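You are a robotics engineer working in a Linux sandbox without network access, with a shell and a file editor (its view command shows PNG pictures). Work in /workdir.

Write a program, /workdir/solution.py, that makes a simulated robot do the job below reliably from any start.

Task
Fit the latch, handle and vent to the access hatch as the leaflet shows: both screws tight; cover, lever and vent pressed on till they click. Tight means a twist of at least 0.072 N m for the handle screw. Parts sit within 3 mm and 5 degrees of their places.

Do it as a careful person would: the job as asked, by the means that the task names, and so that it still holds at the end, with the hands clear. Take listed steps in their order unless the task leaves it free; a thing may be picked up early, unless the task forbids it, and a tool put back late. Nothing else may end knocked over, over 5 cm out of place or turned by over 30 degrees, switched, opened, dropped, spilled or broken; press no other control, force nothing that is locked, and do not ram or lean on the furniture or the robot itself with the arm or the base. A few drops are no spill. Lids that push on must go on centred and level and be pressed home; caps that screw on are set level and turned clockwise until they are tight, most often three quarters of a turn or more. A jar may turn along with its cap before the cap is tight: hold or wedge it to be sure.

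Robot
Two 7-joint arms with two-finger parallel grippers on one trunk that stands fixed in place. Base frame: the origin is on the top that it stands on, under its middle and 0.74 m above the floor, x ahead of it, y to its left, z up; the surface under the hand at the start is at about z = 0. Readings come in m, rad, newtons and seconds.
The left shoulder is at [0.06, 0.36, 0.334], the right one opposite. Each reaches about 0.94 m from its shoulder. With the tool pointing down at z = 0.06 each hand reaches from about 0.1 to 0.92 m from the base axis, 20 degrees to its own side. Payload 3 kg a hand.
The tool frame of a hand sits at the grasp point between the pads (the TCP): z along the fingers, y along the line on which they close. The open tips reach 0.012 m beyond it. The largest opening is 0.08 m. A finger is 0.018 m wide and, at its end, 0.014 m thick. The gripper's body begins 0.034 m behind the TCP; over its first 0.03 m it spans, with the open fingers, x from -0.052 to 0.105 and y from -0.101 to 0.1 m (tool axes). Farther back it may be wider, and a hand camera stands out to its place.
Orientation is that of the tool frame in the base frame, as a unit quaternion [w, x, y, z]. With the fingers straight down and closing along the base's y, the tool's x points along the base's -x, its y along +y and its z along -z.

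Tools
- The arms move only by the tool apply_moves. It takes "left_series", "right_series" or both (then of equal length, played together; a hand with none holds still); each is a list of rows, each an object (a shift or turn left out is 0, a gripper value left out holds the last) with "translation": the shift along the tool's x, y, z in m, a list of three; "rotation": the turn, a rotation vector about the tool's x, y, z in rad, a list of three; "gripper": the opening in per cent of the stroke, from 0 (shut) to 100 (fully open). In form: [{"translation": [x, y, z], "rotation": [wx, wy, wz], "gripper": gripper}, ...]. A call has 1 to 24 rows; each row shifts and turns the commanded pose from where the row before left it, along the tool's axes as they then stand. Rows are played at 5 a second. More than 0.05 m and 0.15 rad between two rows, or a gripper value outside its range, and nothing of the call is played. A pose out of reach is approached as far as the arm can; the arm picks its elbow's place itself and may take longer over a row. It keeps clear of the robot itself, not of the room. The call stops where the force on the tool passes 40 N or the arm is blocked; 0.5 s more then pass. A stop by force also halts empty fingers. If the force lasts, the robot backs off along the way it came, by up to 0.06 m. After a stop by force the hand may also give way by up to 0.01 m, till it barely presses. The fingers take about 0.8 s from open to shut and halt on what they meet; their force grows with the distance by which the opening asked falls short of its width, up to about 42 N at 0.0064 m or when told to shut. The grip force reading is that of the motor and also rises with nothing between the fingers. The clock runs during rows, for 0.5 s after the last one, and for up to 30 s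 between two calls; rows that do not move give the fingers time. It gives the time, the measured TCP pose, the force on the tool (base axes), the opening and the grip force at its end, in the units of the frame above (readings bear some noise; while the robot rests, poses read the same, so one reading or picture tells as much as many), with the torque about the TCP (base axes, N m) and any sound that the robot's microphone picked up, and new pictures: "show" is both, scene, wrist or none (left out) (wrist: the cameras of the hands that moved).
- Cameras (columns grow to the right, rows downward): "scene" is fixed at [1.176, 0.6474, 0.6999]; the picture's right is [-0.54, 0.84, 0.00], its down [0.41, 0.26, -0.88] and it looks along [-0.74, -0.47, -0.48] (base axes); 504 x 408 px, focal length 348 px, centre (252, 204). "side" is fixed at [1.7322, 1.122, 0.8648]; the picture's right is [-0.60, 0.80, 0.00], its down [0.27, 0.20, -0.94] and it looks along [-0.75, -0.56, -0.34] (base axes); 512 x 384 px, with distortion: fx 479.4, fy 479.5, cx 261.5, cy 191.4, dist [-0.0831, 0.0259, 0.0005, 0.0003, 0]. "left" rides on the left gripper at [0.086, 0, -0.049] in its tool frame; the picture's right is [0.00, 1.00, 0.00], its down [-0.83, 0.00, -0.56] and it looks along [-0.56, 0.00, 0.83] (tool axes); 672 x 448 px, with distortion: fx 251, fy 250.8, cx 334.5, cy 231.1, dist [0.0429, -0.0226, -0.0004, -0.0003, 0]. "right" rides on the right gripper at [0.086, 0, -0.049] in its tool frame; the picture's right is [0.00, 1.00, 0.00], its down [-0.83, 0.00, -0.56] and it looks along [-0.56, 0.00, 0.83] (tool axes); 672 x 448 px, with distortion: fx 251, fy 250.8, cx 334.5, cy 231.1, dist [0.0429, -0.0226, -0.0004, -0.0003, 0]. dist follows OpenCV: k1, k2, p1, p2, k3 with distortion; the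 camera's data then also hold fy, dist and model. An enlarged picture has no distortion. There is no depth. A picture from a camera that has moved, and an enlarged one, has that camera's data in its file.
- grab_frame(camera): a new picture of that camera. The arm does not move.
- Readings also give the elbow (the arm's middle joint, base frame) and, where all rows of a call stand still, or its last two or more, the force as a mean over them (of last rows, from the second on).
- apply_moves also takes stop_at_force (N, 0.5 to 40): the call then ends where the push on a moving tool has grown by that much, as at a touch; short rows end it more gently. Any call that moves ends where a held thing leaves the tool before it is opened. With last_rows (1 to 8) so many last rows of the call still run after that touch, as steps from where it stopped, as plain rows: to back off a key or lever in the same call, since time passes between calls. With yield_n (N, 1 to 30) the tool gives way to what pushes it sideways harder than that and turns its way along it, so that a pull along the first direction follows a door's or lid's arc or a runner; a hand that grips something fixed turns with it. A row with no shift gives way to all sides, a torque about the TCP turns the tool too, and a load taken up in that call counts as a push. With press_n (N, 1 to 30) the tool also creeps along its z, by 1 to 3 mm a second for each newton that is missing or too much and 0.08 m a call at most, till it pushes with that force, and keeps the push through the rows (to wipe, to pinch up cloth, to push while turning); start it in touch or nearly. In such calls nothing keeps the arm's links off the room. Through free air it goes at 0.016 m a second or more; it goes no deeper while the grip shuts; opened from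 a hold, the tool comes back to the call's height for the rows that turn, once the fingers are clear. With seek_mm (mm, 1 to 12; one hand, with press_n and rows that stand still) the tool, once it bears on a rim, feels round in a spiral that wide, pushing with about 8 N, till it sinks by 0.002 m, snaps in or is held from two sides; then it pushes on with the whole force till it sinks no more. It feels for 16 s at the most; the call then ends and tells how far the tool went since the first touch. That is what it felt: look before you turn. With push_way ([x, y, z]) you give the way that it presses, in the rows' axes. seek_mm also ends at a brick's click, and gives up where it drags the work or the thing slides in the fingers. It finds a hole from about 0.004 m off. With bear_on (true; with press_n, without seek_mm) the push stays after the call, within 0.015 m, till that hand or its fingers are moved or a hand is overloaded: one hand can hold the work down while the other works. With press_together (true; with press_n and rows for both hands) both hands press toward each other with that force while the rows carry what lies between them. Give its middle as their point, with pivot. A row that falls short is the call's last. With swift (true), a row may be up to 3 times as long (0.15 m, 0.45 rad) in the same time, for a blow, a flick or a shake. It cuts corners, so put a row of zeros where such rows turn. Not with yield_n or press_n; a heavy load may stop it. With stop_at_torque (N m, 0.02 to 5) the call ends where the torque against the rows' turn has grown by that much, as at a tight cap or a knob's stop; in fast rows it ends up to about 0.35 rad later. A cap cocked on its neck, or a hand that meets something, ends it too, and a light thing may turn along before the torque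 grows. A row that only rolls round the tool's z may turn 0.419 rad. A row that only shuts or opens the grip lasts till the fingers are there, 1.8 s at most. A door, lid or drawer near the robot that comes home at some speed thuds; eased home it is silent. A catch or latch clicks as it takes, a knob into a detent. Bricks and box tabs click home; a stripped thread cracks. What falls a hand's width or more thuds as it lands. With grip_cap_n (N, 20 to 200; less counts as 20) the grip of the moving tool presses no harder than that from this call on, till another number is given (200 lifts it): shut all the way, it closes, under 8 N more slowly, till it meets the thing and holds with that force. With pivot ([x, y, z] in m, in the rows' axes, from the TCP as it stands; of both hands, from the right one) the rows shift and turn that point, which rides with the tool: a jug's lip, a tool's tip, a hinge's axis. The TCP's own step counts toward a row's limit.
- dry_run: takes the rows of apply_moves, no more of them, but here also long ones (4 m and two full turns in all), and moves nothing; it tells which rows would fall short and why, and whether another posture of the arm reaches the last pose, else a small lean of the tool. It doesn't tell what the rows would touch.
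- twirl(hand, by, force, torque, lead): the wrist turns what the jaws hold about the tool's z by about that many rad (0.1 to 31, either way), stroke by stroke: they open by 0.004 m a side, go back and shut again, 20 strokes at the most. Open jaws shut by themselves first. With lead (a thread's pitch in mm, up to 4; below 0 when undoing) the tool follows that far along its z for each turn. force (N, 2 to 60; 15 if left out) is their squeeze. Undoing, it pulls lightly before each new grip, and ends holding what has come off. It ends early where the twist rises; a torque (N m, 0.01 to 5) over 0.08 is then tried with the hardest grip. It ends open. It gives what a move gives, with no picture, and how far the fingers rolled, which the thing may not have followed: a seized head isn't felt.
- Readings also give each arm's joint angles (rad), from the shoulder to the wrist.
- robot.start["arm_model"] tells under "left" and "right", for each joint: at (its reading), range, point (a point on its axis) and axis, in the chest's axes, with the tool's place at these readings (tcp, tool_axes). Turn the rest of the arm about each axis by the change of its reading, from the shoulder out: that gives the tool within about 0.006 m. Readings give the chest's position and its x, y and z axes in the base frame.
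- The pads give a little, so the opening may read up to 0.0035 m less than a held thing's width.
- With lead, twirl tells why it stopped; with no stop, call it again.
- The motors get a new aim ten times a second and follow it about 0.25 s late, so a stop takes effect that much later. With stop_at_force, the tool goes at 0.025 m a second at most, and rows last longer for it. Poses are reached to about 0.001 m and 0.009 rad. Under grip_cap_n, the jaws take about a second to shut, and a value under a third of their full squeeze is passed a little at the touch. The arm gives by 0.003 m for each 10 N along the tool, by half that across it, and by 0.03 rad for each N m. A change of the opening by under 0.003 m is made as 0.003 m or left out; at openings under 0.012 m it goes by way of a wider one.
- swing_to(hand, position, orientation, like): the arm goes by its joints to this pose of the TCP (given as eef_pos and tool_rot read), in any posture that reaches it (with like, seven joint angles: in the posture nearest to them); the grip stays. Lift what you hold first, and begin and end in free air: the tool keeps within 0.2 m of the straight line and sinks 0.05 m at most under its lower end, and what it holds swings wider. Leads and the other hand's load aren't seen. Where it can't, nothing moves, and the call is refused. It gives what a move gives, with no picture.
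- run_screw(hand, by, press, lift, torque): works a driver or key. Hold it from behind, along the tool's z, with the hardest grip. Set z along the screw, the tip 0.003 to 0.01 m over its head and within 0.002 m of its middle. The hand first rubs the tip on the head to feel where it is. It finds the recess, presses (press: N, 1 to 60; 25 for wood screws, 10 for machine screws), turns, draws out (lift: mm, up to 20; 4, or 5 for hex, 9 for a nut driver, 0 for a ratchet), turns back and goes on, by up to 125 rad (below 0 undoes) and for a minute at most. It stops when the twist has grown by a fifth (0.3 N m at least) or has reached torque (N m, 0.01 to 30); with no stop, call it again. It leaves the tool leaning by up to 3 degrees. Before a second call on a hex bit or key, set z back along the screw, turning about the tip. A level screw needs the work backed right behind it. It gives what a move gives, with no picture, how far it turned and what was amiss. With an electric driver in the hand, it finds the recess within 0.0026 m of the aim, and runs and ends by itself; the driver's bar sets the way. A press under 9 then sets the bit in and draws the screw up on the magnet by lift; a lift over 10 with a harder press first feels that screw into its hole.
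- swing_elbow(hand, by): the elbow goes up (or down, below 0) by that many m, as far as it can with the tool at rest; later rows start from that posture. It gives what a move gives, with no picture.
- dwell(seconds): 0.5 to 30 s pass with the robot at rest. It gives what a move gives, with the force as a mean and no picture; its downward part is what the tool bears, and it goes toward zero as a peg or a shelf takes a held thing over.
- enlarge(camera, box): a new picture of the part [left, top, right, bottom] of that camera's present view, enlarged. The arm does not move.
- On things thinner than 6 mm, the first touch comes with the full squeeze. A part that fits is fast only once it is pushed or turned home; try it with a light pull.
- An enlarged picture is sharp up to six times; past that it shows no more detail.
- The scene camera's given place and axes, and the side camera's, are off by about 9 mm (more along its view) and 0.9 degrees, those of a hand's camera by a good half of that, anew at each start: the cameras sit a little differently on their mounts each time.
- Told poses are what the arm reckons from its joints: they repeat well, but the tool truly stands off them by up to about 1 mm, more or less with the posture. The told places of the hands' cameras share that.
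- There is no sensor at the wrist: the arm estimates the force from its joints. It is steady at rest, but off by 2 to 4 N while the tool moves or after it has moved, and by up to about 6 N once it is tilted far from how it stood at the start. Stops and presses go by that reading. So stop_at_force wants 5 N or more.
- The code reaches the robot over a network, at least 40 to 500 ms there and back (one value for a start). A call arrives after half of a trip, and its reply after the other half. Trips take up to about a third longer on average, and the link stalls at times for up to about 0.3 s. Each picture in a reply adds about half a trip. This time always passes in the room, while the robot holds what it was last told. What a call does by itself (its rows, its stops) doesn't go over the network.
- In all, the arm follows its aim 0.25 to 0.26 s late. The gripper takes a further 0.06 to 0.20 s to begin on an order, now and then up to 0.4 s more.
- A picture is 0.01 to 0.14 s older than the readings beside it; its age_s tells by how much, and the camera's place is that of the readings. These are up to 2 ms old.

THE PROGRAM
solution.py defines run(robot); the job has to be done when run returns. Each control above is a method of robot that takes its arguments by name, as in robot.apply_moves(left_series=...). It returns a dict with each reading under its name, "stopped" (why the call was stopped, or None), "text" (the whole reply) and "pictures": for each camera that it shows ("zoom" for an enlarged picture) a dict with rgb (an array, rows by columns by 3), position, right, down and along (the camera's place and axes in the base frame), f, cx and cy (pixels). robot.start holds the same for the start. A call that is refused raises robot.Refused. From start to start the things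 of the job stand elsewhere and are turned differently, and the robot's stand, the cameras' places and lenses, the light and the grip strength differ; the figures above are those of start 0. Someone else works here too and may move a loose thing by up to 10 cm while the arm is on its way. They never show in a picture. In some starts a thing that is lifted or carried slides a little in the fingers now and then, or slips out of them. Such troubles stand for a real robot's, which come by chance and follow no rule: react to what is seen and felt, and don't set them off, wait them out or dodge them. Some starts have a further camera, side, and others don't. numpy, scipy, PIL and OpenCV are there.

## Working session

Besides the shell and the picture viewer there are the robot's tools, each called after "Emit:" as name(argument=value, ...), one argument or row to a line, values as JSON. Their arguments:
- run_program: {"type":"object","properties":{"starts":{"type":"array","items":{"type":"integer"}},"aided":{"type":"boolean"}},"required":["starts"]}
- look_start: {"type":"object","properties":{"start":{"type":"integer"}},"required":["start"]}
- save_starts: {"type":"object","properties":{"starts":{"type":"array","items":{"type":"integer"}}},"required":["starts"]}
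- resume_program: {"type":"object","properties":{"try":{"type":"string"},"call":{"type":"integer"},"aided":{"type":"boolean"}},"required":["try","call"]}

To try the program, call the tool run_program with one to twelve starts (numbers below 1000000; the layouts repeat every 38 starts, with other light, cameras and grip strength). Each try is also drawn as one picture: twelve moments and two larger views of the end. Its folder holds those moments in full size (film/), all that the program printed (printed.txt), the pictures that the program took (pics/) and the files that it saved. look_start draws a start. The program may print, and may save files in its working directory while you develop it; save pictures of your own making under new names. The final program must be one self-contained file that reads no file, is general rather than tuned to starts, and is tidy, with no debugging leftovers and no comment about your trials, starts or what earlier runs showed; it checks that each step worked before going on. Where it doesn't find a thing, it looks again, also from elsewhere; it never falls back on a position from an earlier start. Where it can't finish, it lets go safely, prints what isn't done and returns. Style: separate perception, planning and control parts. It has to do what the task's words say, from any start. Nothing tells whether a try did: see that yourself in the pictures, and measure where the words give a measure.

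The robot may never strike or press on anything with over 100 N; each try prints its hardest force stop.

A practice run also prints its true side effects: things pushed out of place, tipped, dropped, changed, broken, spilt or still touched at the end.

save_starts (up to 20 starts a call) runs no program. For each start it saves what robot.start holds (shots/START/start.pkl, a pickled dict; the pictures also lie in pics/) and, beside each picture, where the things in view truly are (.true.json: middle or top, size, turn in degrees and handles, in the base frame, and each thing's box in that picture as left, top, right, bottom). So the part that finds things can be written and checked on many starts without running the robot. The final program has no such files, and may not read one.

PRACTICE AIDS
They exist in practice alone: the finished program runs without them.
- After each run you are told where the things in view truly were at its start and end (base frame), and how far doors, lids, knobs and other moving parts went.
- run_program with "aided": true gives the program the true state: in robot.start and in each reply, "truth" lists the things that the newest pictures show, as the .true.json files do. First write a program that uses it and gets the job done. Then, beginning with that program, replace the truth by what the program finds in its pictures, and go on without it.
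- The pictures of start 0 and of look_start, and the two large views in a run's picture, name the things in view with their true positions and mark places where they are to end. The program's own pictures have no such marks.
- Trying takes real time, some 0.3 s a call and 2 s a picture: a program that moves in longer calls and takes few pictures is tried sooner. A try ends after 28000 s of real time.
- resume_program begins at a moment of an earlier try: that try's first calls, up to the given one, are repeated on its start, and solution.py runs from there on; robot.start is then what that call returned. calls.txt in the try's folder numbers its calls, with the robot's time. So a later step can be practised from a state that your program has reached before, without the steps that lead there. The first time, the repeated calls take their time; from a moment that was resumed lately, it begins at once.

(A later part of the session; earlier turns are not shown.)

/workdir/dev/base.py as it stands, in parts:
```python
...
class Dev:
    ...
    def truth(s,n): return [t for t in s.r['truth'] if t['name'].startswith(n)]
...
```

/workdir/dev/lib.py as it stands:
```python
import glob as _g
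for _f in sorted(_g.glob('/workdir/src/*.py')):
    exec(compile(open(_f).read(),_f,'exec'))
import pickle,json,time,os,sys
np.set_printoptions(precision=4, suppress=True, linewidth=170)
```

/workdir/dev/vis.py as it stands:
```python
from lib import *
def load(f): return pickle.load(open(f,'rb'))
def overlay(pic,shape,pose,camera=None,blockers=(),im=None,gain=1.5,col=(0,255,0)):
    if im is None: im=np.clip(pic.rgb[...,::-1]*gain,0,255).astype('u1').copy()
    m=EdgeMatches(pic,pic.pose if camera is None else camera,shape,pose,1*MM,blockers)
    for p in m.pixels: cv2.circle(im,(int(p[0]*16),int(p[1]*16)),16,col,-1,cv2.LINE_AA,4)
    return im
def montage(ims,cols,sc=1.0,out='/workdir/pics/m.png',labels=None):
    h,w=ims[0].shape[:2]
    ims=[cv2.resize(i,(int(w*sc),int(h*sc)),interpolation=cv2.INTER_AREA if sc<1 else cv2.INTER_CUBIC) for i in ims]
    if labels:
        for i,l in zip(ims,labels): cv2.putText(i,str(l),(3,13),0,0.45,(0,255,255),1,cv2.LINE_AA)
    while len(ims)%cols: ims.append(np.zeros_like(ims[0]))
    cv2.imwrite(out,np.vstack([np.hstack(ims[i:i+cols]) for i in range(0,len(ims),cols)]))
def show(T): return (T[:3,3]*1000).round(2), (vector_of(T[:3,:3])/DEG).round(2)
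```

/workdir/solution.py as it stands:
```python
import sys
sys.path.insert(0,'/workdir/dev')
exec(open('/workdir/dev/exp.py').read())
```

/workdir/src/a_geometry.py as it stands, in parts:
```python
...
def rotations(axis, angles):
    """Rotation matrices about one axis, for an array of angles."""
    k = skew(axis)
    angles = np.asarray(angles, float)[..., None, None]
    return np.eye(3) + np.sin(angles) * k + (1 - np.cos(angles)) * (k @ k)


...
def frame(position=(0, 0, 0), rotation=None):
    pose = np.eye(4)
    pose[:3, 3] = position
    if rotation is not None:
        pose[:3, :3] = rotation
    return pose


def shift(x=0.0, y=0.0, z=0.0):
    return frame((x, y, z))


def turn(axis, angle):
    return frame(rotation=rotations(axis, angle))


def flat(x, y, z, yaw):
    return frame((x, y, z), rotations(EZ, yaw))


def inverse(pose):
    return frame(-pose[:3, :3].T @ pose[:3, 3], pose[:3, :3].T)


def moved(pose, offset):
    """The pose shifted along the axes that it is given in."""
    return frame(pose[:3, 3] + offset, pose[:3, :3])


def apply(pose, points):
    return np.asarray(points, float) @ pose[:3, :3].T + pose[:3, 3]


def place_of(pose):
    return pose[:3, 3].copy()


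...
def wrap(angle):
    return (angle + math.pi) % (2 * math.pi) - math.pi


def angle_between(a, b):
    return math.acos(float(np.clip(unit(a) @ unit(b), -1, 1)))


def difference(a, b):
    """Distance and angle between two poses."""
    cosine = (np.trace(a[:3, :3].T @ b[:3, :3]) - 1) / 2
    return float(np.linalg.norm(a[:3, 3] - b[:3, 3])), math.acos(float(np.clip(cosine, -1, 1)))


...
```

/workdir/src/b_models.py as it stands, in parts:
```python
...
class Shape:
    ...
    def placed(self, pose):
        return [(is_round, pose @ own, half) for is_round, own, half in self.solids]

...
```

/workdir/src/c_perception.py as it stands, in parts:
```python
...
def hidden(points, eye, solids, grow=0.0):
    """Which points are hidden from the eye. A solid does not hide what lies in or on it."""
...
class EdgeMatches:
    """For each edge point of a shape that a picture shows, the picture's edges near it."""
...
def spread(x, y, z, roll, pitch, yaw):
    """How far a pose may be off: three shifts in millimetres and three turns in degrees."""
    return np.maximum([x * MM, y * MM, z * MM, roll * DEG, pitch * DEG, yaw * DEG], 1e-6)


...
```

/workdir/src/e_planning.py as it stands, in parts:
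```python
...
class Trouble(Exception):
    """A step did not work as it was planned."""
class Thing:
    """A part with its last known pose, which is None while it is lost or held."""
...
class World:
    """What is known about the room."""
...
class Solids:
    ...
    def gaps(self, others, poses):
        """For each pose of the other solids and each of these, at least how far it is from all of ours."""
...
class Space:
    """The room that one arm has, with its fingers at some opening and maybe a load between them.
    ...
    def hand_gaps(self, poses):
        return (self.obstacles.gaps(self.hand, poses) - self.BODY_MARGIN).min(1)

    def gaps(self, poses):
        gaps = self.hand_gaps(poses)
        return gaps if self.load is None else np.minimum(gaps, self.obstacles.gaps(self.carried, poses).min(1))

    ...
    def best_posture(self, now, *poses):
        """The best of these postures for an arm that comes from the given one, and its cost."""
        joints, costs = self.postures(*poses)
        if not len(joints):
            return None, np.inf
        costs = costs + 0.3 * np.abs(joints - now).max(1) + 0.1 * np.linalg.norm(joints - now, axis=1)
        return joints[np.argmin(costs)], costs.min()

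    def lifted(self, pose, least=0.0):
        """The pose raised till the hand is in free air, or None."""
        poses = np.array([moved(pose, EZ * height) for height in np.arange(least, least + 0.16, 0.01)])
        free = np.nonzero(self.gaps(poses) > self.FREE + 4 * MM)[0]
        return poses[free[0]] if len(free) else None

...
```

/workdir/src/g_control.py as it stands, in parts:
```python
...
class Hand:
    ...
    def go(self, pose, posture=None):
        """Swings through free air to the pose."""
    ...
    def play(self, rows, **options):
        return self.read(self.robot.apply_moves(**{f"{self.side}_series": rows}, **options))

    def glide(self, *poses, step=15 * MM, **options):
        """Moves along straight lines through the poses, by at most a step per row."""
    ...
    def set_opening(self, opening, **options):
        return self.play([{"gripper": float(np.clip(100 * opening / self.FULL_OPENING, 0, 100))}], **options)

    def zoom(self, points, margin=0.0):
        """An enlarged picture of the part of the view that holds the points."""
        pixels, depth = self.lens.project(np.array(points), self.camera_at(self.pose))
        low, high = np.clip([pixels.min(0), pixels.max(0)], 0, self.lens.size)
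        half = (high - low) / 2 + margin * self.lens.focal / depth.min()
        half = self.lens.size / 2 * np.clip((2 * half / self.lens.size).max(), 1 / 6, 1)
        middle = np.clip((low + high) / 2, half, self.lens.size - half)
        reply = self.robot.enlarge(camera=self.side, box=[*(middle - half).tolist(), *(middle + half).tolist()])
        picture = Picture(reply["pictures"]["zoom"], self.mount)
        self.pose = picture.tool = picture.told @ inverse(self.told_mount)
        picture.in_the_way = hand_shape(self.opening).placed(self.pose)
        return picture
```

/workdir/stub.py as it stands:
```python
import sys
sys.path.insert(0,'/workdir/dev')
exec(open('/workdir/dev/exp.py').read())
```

```bash
cd /workdir; cat > src/f_choices.py <<'E'


# ======================================================================================
# Planning: views and grasps
# ======================================================================================

def downward(yaw, pitch=0.0):
    """The tool pointing down with its camera facing along yaw; pitch turns the camera downward."""
    return rotations(EZ, yaw) @ rotations(EY, pitch) @ np.diag([-1.0, 1.0, -1.0])


def bearing(azimuth, slant):
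    """The direction that leans from straight up toward the azimuth."""
    return np.array([math.sin(slant) * math.cos(azimuth), math.sin(slant) * math.sin(azimuth), math.cos(slant)])


def cheapest(space, now, options, limit=12):
    """Of options (cost, poses, anything), the best that the arm can reach: total cost, posture, option."""
    best, reached = (np.inf, None, None), 0
    for option in sorted(options, key=lambda option: option[0]):
        if option[0] >= best[0] or reached >= limit:
            break
        posture, cost = space.best_posture(now, *option[1])
        reached += posture is not None
        if option[0] + cost < best[0]:
            best = option[0] + cost, posture, option
    return best


def plan_view(hand, points, distance, slant=28 * DEG, earlier=(), azimuth=None, without=()):
    """A tool pose and posture that show the points well, and from another side than earlier eyes did."""
    space, solids, middle = hand.space(), hand.world.solids(without), points.mean(0)
    offset = place_of(hand.told_mount)
    options = []
    for around, lean, scale in itertools.product(np.arange(16) * math.pi / 8, (0, -14 * DEG, 14 * DEG), (1, 1.4, 1.9)):
        way = bearing(around, slant + lean)
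        eye = middle + way * distance * scale
        cost = 5 * hidden(points, eye, solids).mean() + abs(lean) + 1.5 * (scale - 1)
        cost += sum(4 * max(0.0, 0.8 - angle_between(way, other - middle)) for other in earlier)
        cost += 0 if azimuth is None else 2 * abs(wrap(around - azimuth))
        rotation = downward(around + math.pi, max(0.0, 26 * DEG - slant - lean) + min(0.0, 45 * DEG - slant - lean))
        pose = frame(eye - rotation @ offset, rotation)
        options.append((cost + 0.2 * difference(pose, hand.pose)[1], [pose]))
    free = space.gaps([option[1][0] for option in options]) > Space.FREE + 5 * MM
    _, posture, option = cheapest(space, hand.joints, itertools.compress(options, free))
    if posture is None:
        raise Trouble("there is no place to look from")
    return option[1][0], posture


def plan_rest(hand):
    """A pose high over the arm's own foot, out of the other arm's way."""
    side = np.sign(hand.arm.shoulder[1])
    return frame(hand.arm.shoulder + (0.27, 0.14 * side, 0.17), downward(0.5 * side))
E
cat > dev/h.py <<'E'
# dev harness: counting proxy, checkpoints, truth conversion
from vis import *
class Proxy:
    def __init__(s,robot,n0=0,verbose=False):
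        s._r=robot; s.start=robot.start; s.Refused=robot.Refused; s.n=n0; s.truth={}; s.verbose=verbose; s.last=robot.start; s.note(robot.start)
    def note(s,r):
        for t in r.get('truth') or []:
            k=t['name']
            if k=='handle screw': continue
            s.truth[k]=t
        sc=[t for t in r.get('truth') or [] if t['name']=='handle screw']
        if sc: s.truth['screws']=sc
    def __getattr__(s,name):
        if name.startswith('_'): raise AttributeError(name)
        f=getattr(s._r,name)
        def call(**k):
            r=f(**k); s.n+=1; s.note(r)
            if 't' in r: s.last=r
            if s.verbose and name not in('enlarge',): print('   #',s.n,name,r.get('t'),r.get('stopped') or '',extra(r))
            return r
        return call
import re
def extra(r):
    L=[l for l in r['text'].split('\n') if not re.match(r'(t|left_|right_|chest|head|truth|stopped)',l.strip()) and l.strip()]
    return ' | '.join(L)[:400]
NAMES=dict(hatch='access hatch',latch='tubular latch',spindle='square spindle',cassette='spring cassette',plate='inner rose plate',cover='rose cover',lever='lever handle',vent='round vent',driver='electric cross screwdriver')
def tpose(n,t):
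    c=t['centre']; y=t['yaw']*DEG
    if n=='hatch': return flat(c[0],c[1],0,y+np.pi)@shift(y=.0045)
    if n=='latch': return flat(c[0],c[1],0,y+np.pi)@shift(y=-.026)
    if n=='spindle': return flat(*c,y)
    if n=='lever': return flat(c[0],c[1],c[2]-.022,y+np.pi/2)@shift(x=-.051)
    if n=='driver': return flat(c[0],c[1],.006,y+np.pi)
    return flat(c[0],c[1],0,y)
def tline(t): return f"{t['name']}: {[round(x*1000) for x in t['centre']]} yaw {t['yaw']} tilt {t['tilt']} z {t['foot_top_z']}" if 'centre' in t and 'yaw' in t else str(t)[:200]
def keep(tag,pic):
    os.makedirs('my',exist_ok=True); pickle.dump(pic,open(f'my/{tag}.pkl','wb'))
    cv2.imwrite(f'my/{tag}.png',np.clip(pic.rgb[...,::-1]*1.4,0,255))
def checkpoint(tag,robot,state):
    os.makedirs('my',exist_ok=True)
    class P(pickle.Pickler):
        def persistent_id(s,o):
            if o is robot: return 'robot'
            if isinstance(o,Kind): return 'K'+o.name
    P(open(f'my/ck_{tag}.pkl','wb')).dump((robot.n,robot.truth,state)); print('CHECKPOINT',tag,'call',robot.n,'t',robot.last['t'])
def restore(path,robot):
    import lib
    class U(pickle.Unpickler):
        def persistent_load(s,p): return robot if p=='robot' else getattr(lib,p[1:].upper())
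    n,tr,state=U(open(path,'rb')).load(); robot.n=n; robot.truth.update(tr); return state
E
cat > dev/exp.py <<'E'
from h import *
def run(robot):
    robot=Proxy(robot); t0=time.time()
    w=World(); H={s:Hand(robot,s,w) for s in('left','right')}; L=H['left']
    d=robot.truth[NAMES['driver']]; w.bench=flat(d['centre'][0]-.001,d['centre'][1]-.001,0,(d['yaw']-180)*DEG)
    T={n:Thing(n,globals()[n.upper()],tpose(n,robot.truth[k])) for n,k in NAMES.items()}; w.things=list(T.values())
    H['right'].go(plan_rest(H['right']))
    hatch=T['hatch']; pics=[]; eyes=[]
    top=apply(hatch.pose,[[x,y,.055] for x in(-.125,.125) for y in(-.095,.095)])
    rec=apply(hatch.pose@SPINDLE_AXIS,[[x,y,.055] for x in(-.035,.035) for y in(-.035,.057)])
    for pts,dist,sl in((top,.3,25),(top,.3,25),(rec,.16,35),(rec,.16,35),(rec,.16,35)):
        pose,q=plan_view(L,pts,dist,sl*DEG,eyes); L.go(pose,q); p=L.zoom(pts,.012); pics.append(p); eyes.append(place_of(p.pose)); keep(f'cal{len(pics)}',p)
        print('view',show(pose)[0],q,robot.last['t'],'%.1f'%(time.time()-t0),difference(L.pose,pose))
    for reach in(10,2):
        f=Fit(pics,HATCH.shape,hatch.pose,spread(5,5,0,0,0,2),reach*MM,w.solids([hatch]),mount_spread=spread(5,5,5,.5,.5,.5)); L.mount[:]=L.mount@f.mount_change; hatch.pose=f.pose
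        print(show(L.mount),show(hatch.pose),f.score)
    checkpoint('cal',robot,(w,H,T))
E
cp stub.py solution.py
```

```text
(no output)
```

Emit:
run_program(
  starts=[12],
  aided=true,
)

```text
start 12: the program ran to its end; ended at 21 s after 12 calls; force stops 0; side effects: none; picture: runs/008_start12/film.png
truly, at the start (base frame, m): access hatch middle [0.517, 0.104, 0.029], turned 177.0 degrees; tubular latch middle [0.525, 0.288, 0.009], turned 40.0 degrees; square spindle middle [0.261, 0.212, 0.04], turned 180.0 degrees; spring cassette middle [0.81, 0.22, 0.005], turned -17.0 degrees; inner rose plate middle [0.737, 0.135, 0.005], turned 3.0 degrees; handle screw middle [0.439, 0.292, 0.003], turned 143.0 degrees; handle screw middle [0.449, 0.242, 0.003], turned 136.0 degrees; rose cover middle [0.661, 0.26, 0.008], turned -94.0 degrees; lever handle middle [0.334, 0.293, 0.034], turned -90.0 degrees; round vent middle [0.792, 0.282, 0.011], turned -180.0 degrees; access hatch leaflet middle [0.528, -0.114, 0.203], turned 180.0 degrees; electric cross screwdriver middle [0.293, 0.091, 0.159], turned 180.0 degrees; heating manifold leaflet middle [0.522, -0.331, 0.203], turned 0.0 degrees
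truly, at the end (base frame, m): access hatch middle [0.517, 0.104, 0.029], turned 177.0 degrees; tubular latch middle [0.525, 0.288, 0.009], turned 40.0 degrees; square spindle middle [0.261, 0.212, 0.04], turned 180.0 degrees; spring cassette middle [0.81, 0.22, 0.005], turned -17.0 degrees; inner rose plate middle [0.737, 0.135, 0.005], turned 3.0 degrees; handle screw middle [0.439, 0.292, 0.003], turned 143.0 degrees; handle screw middle [0.449, 0.242, 0.003], turned 136.0 degrees; rose cover middle [0.661, 0.26, 0.008], turned -94.0 degrees; lever handle middle [0.334, 0.293, 0.034], turned -90.0 degrees; round vent middle [0.792, 0.282, 0.011], turned -180.0 degrees; electric cross screwdriver middle [0.293, 0.091, 0.159], turned 180.0 degrees; access hatch leaflet middle [0.528, -0.114, 0.203], turned 180.0 degrees; heating manifold leaflet middle [0.522, -0.331, 0.203], turned 0.0 degrees
[ WARN:0@3.642] global loadsave.cpp:1063 imwrite_ Unsupported depth image for selected encoder is fallbacked to CV_8U.
view [475.68 108.47 276.4 ] [ 0.419  -0.1085  0.1208  2.3445  0.0277  0.9199  0.5223] 4.5 3.2 (0.000498520785022764, 0.002878525496837289)
view [517.21 211.19 239.14] [ 0.021  -0.073   0.2932  2.413   0.0294  0.7986 -1.2777] 8.2 6.0 (0.0006293489064828433, 0.0028191238576952423)
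view [435.63 182.89 117.09] [ 0.6688  0.0497 -0.2175  2.7205  0.1107  0.3083 -0.4377] 10.5 7.8 (0.0005055567112145346, 0.00332583861620682)
view [463.14 158.53 137.06] [ 0.523   0.0795 -0.0582  2.5661  0.0097  0.4961 -3.0777] 15.3 11.2 (0.0006708910377164346, 0.004468981959730952)
view [457.91 129.23 117.09] [-0.9267  1.1174  1.4493  2.3939 -1.3446  1.233  -3.3177] 20.4 15.2 (0.0004831963643683352, 0.004905722387109889)
(array([0., 0., 0.]), array([0., 0., 0.])) (array([517.24, 108.49,   0.  ]), array([ 0.,  0., -3.])) 0.0
(array([0., 0., 0.]), array([0., 0., 0.])) (array([517.24, 108.49,   0.  ]), array([ 0.,  0., -3.])) 0.0
CHECKPOINT cal call 12 t 20.4
```

```bash
cd /workdir/dev; sed -i "s/np.clip(pic.rgb\[...,::-1\]\*1.4,0,255))/np.clip(pic.rgb[...,::-1]*1.4,0,255).astype('u1'))/" h.py; cat > t1.py <<'E'
from h import *
ps=[load(f'/workdir/runs/008_start12/my/cal{i}.pkl') for i in range(1,6)]
T=flat(.517,.1085,0,-3*DEG)
for p in ps:
    m=EdgeMatches(p,p.pose,HATCH.shape,T,.003,[]); print(len(m.points),m.share,[round(hidden(apply(T,HATCH.shape.edges[:,:3]),p.pose[:3,3],[s],.0008).mean(),2) for s in p.in_the_way])
montage([overlay(p,HATCH.shape,T) for p in ps],3,.6)
E
python3 t1.py
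```

```text
0 0.0 [np.float64(0.0), np.float64(0.0), np.float64(0.0), np.float64(0.0), np.float64(0.0), np.float64(0.0), np.float64(0.0), np.float64(0.0), np.float64(0.0), np.float64(0.0), np.float64(0.0), np.float64(0.0), np.float64(0.0), np.float64(1.0), np.float64(0.0)]
0 0.0 [np.float64(0.0), np.float64(0.0), np.float64(0.0), np.float64(0.0), np.float64(0.0), np.float64(0.0), np.float64(0.0), np.float64(0.0), np.float64(0.0), np.float64(0.0), np.float64(0.0), np.float64(0.0), np.float64(0.0), np.float64(1.0), np.float64(0.0)]
0 0.0 [np.float64(0.0), np.float64(0.07), np.float64(0.0), np.float64(0.09), np.float64(0.0), np.float64(0.04), np.float64(0.0), np.float64(0.0), np.float64(0.0), np.float64(0.0), np.float64(0.0), np.float64(0.0), np.float64(0.0), np.float64(1.0), np.float64(0.0)]
0 0.0 [np.float64(0.0), np.float64(0.0), np.float64(0.0), np.float64(0.0), np.float64(0.0), np.float64(0.0), np.float64(0.0), np.float64(0.0), np.float64(0.0), np.float64(0.0), np.float64(0.0), np.float64(0.0), np.float64(0.0), np.float64(1.0), np.float64(0.0)]
0 0.0 [np.float64(0.01), np.float64(0.0), np.float64(0.01), np.float64(0.0), np.float64(0.0), np.float64(0.0), np.float64(0.0), np.float64(0.0), np.float64(0.0), np.float64(0.0), np.float64(0.0), np.float64(0.0), np.float64(0.0), np.float64(1.0), np.float64(0.0)]
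```

View /workdir/pics/m.png

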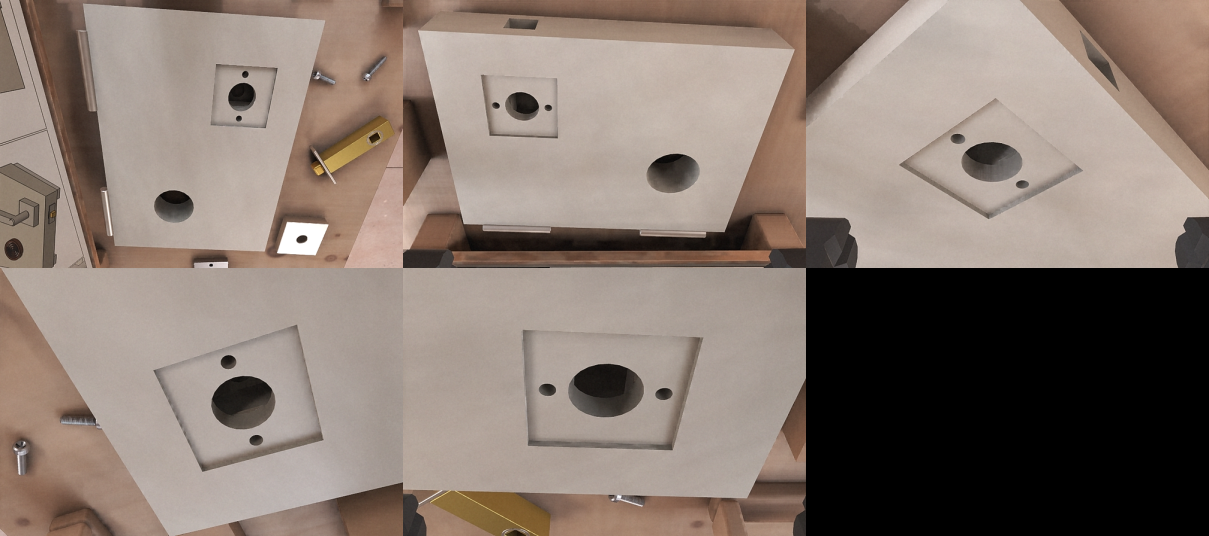

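```bash
cd /workdir; sed -i 's/picture.in_the_way = hand_shape(self.opening).placed(self.pose)/picture.in_the_way = hand_shape(self.opening).placed(self.pose)[:9]/' src/g_control.py
cat > dev/x.py <<'E'
from h import *
class X:
    def __init__(s,robot,ck=None):
        s.robot=robot=Proxy(robot); s.t0=time.time(); s.k=0
        if ck: s.w,s.H,s.T=restore(ck,robot); s.L=s.H['left']; return
        w=s.w=World(); H=s.H={k:Hand(robot,k,w) for k in('left','right')}; L=s.L=H['left']
        d=robot.truth[NAMES['driver']]; w.bench=flat(d['centre'][0]-.001,d['centre'][1]-.001,0,(d['yaw']-180)*DEG)
        T=s.T={n:Thing(n,globals()[n.upper()],tpose(n,robot.truth[k])) for n,k in NAMES.items() if k in robot.truth}; w.things=list(T.values())
        H['right'].go(plan_rest(H['right']))
        hatch=T['hatch']; pics=[]; eyes=[]
        top=apply(hatch.pose,[[x,y,.055] for x in(-.125,.125) for y in(-.095,.095)])
        rec=apply(hatch.pose@SPINDLE_AXIS,[[x,y,.055] for x in(-.035,.035) for y in(-.035,.057)])
        for pts,dist,sl in((top,.3,25),(top,.3,25),(rec,.16,35),(rec,.16,35),(rec,.16,35)):
            pose,q=plan_view(L,pts,dist,sl*DEG,eyes); L.go(pose,q); p=L.zoom(pts,.012); pics.append(p); eyes.append(place_of(p.pose))
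        for reach in(10,2):
            f=Fit(pics,HATCH.shape,hatch.pose,spread(5,5,0,0,0,2),reach*MM,w.solids([hatch]),mount_spread=spread(5,5,5,.5,.5,.5)); L.mount[:]=L.mount@f.mount_change; hatch.pose=f.pose
        print('mount',show(L.mount),show(hatch.pose),f.score)
    def ck(s,tag): checkpoint(tag,s.robot,(s.w,s.H,s.T))
    def snap(s,tag,p,fit=None):
        s.k+=1; keep(f'{s.k:02d}_{tag}',p)
        if fit: cv2.imwrite(f'my/{s.k:02d}_{tag}.png',overlay(p,fit.shape,fit.pose,blockers=fit.blockers,gain=1.4))
    def refit(s,t,sp=spread(3,3,0,0,0,4),reach=4,kind=None):
        p=s.L.zoom(apply(t.pose,t.kind.corners),.008); f=Fit([p],t.kind.shape,t.pose,sp,reach*MM,s.w.solids([t])); s.snap(t.name,p,f)
        print(' refit',t.name,'%.2f %.2f'%(f.score,f.share),show(inverse(t.pose)@f.pose)); t.pose=f.pose
    def rehatch(s,pts=None):
        t=s.T['hatch']; pts=apply(t.pose@SPINDLE_AXIS,[[x,y,.055] for x in(-.04,.04) for y in(-.04,.06)]) if pts is None else pts
        p=s.L.zoom(pts,.008); bl=s.w.solids([t])+(s.L.load[0].shape.placed(s.L.pose@s.L.load[1]) if s.L.load else [])
        f=Fit([p],HATCH.shape,t.pose,spread(2,2,0,0,0,.3),2*MM,bl,pivot=t.pose@SPINDLE_AXIS); s.snap('hatch',p,f)
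        print(' rehatch %.2f %.2f'%(f.score,f.share),show(inverse(t.pose@SPINDLE_AXIS)@f.pose@SPINDLE_AXIS)); t.pose=f.pose
    def inhand(s,sp=spread(1,.3,.3,.5,1,1),use=True):
        L=s.L; kind,rel=L.load; p=L.zoom(apply(L.pose@rel,kind.corners),.006); f=Fit([p],kind.shape,L.pose@rel,sp,2.5*MM,pivot=L.pose); s.snap('held',p,f)
        new=inverse(L.pose)@f.pose; print(' inhand %.2f %.2f'%(f.score,f.share),show(new@inverse(rel)),'gap',L.opening)
        if use: L.load=(kind,new)
    def options(s,t,base,syms,rel,lift=.04,opening=.08):
        return [(0,[moved(base@S@rel,EZ*lift),base@S@rel],S) for S in syms]
    def pick(s,t,grasp,width,syms=None,lift=.05,sp=spread(3,3,0,0,0,4)):
        L=s.L; op=min(.08,width+.016); space=L.space(op,[t]); syms=syms or t.kind.symmetries
        opts=[o for o in s.options(t,t.pose,syms,grasp,lift) if space.hand_gaps([o[1][1]])[0]>0]
        _,q,o=cheapest(space,L.joints,opts); S=o[2]; L.set_opening(op); L.go(o[1][0],q); s.refit(t,sp)
        g=t.pose@S@grasp; L.glide(moved(g,EZ*.012)); L.glide(g,step=4*MM); print(' at grasp err',show(inverse(g)@L.pose),L.force)
        r=L.set_opening(0); print(' gap',L.opening,r['left_grasp_force'],L.force)
        L.load=(t.kind,inverse(L.pose)@t.pose@S); t.pose=None; L.glide(moved(L.aim,EZ*lift)); s.inhand()
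    def over(s,goal,way,back,syms=None):
        L=s.L; kind,rel=L.load; space=L.space(); syms=syms or kind.symmetries
        opts=[]
        for S in syms:
            g=goal@S@inverse(rel); hv=space.lifted(moved(g,-way*back))
            if space.hand_gaps([moved(g,-way*.02*(abs(way[2])<.5))])[0]>-.003 and hv is not None: opts.append((0,[hv,g],S))
        _,q,o=cheapest(space,L.joints,opts); L.go(o[1][0],q); return o[2]
    def rel(s,n):
        t=s.robot.truth[NAMES[n]]; h=s.robot.truth[NAMES['hatch']]; c=apply(inverse(tpose('hatch',h)),t['centre'])
        print('  TRUTH',n,(c*1000).round(1),'yaw',t['yaw']-h['yaw'],'tilt',t['tilt'],t['foot_top_z'],'hatch',h['centre'],h['yaw'])
    def st(s,tag,r,goal=None):
        L=s.L; print(' ',tag,'F',L.force,'off',show(inverse(goal)@L.pose@L.load[1]) if goal is not None else show(L.pose)[0],r['stopped'] or '',extra(r))
    def release(s,t,pose,extra=.006,lift=.05):
        L=s.L; L.set_opening(L.opening+extra); t.pose=pose; L.load=None; L.aim=L.pose; L.glide(moved(L.aim,EZ*lift))
def top(z,yaw=0,x=0,y=0): return frame((x,y,z),downward(yaw))
E
cat > dev/exp.py <<'E'
from x import *
def run(robot):
    s=X(robot); L=s.L; T=s.T; h=T['hatch']; s.ck('cal')
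    t=T['latch']; s.pick(t,top(.0135,np.pi/2,y=.044),.02,[np.eye(4),shift(y=.044)@turn(EZ,np.pi)@shift(y=-.044)][:1])
    seat=lambda: h.pose@shift(-.062,.0377,.0238)
    way=-h.pose[:3,1]; s.over(seat(),way,.09); s.inhand()
    L.glide(moved(seat(),-way*.084)@inverse(L.load[1])); s.rehatch(apply(h.pose,[[-.1,.095,.015],[-.03,.095,.055],[-.062,.01,.055]]))
    r=L.glide(moved(seat(),-way*.08)@inverse(L.load[1])); s.st('before',r,seat())
    r=L.glide(moved(seat(),-way*.025)@inverse(L.load[1]),step=5*MM,stop_at_force=10); s.st('in',r,seat())
    r=L.play([{}]); s.st('still',r,seat())
    s.release(t,L.pose@L.load[1],.016); s.refit(t); s.rel('latch'); s.ck('latch1')
    L.set_opening(0)
    p0=t.pose@top(.0135,np.pi/2,y=.071+.009+.006); L.glide(moved(p0,EZ*.05),p0)
    r=L.glide(seat()@top(.0135,np.pi/2,y=.071+.009-.004),step=3*MM,stop_at_force=8); s.st('push',r); print(show(inverse(seat())@L.pose))
    L.glide(p0,moved(p0,EZ*.05)); t.pose=seat(); s.refit(t); s.rehatch(); s.rel('latch'); s.ck('latch')
E
```

```text
(no output)
```

Emit:
run_program(
  starts=[12],
  aided=true,
)

```text
start 12: the program crashed; ended at 21 s after 12 calls; force stops 0; side effects: none; picture: runs/009_start12/film.png
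truly, at the start (base frame, m): access hatch middle [0.517, 0.104, 0.029], turned 177.0 degrees; tubular latch middle [0.525, 0.288, 0.009], turned 40.0 degrees; square spindle middle [0.261, 0.212, 0.04], turned 180.0 degrees; spring cassette middle [0.81, 0.22, 0.005], turned -17.0 degrees; inner rose plate middle [0.737, 0.135, 0.005], turned 3.0 degrees; handle screw middle [0.439, 0.292, 0.003], turned 143.0 degrees; handle screw middle [0.449, 0.242, 0.003], turned 136.0 degrees; rose cover middle [0.661, 0.26, 0.008], turned -94.0 degrees; lever handle middle [0.334, 0.293, 0.034], turned -90.0 degrees; round vent middle [0.792, 0.282, 0.011], turned -180.0 degrees; access hatch leaflet middle [0.528, -0.114, 0.203], turned 180.0 degrees; electric cross screwdriver middle [0.293, 0.091, 0.159], turned 180.0 degrees; heating manifold leaflet middle [0.522, -0.331, 0.203], turned 0.0 degrees
truly, at the end (base frame, m): access hatch middle [0.517, 0.104, 0.029], turned 177.0 degrees; tubular latch middle [0.525, 0.288, 0.009], turned 40.0 degrees; square spindle middle [0.261, 0.212, 0.04], turned 180.0 degrees; spring cassette middle [0.81, 0.22, 0.005], turned -17.0 degrees; inner rose plate middle [0.737, 0.135, 0.005], turned 3.0 degrees; handle screw middle [0.439, 0.292, 0.003], turned 143.0 degrees; handle screw middle [0.449, 0.242, 0.003], turned 136.0 degrees; rose cover middle [0.661, 0.26, 0.008], turned -94.0 degrees; lever handle middle [0.334, 0.293, 0.034], turned -90.0 degrees; round vent middle [0.792, 0.282, 0.011], turned -180.0 degrees; electric cross screwdriver middle [0.293, 0.091, 0.159], turned 180.0 degrees; access hatch leaflet middle [0.528, -0.114, 0.203], turned 180.0 degrees; heating manifold leaflet middle [0.522, -0.331,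 0.203], turned 0.0 degrees
mount (array([-4.03,  0.57,  4.89]), array([-0.29,  0.52,  0.11])) (array([516.96, 108.32,   0.  ]), array([ 0.  ,  0.  , -3.04])) 0.9554373850327817
CHECKPOINT cal call 12 t 20.6
Traceback (most recent call last):
  File "<string>", line 4, in run
  File "/workdir/dev/x.py", line 39, in pick
    _,q,o=cheapest(space,L.joints,opts); S=o[2]; L.set_opening(op); L.go(o[1][0],q); s.refit(t,sp)
                                           ~^^^
TypeError: 'NoneType' object is not subscriptable
```

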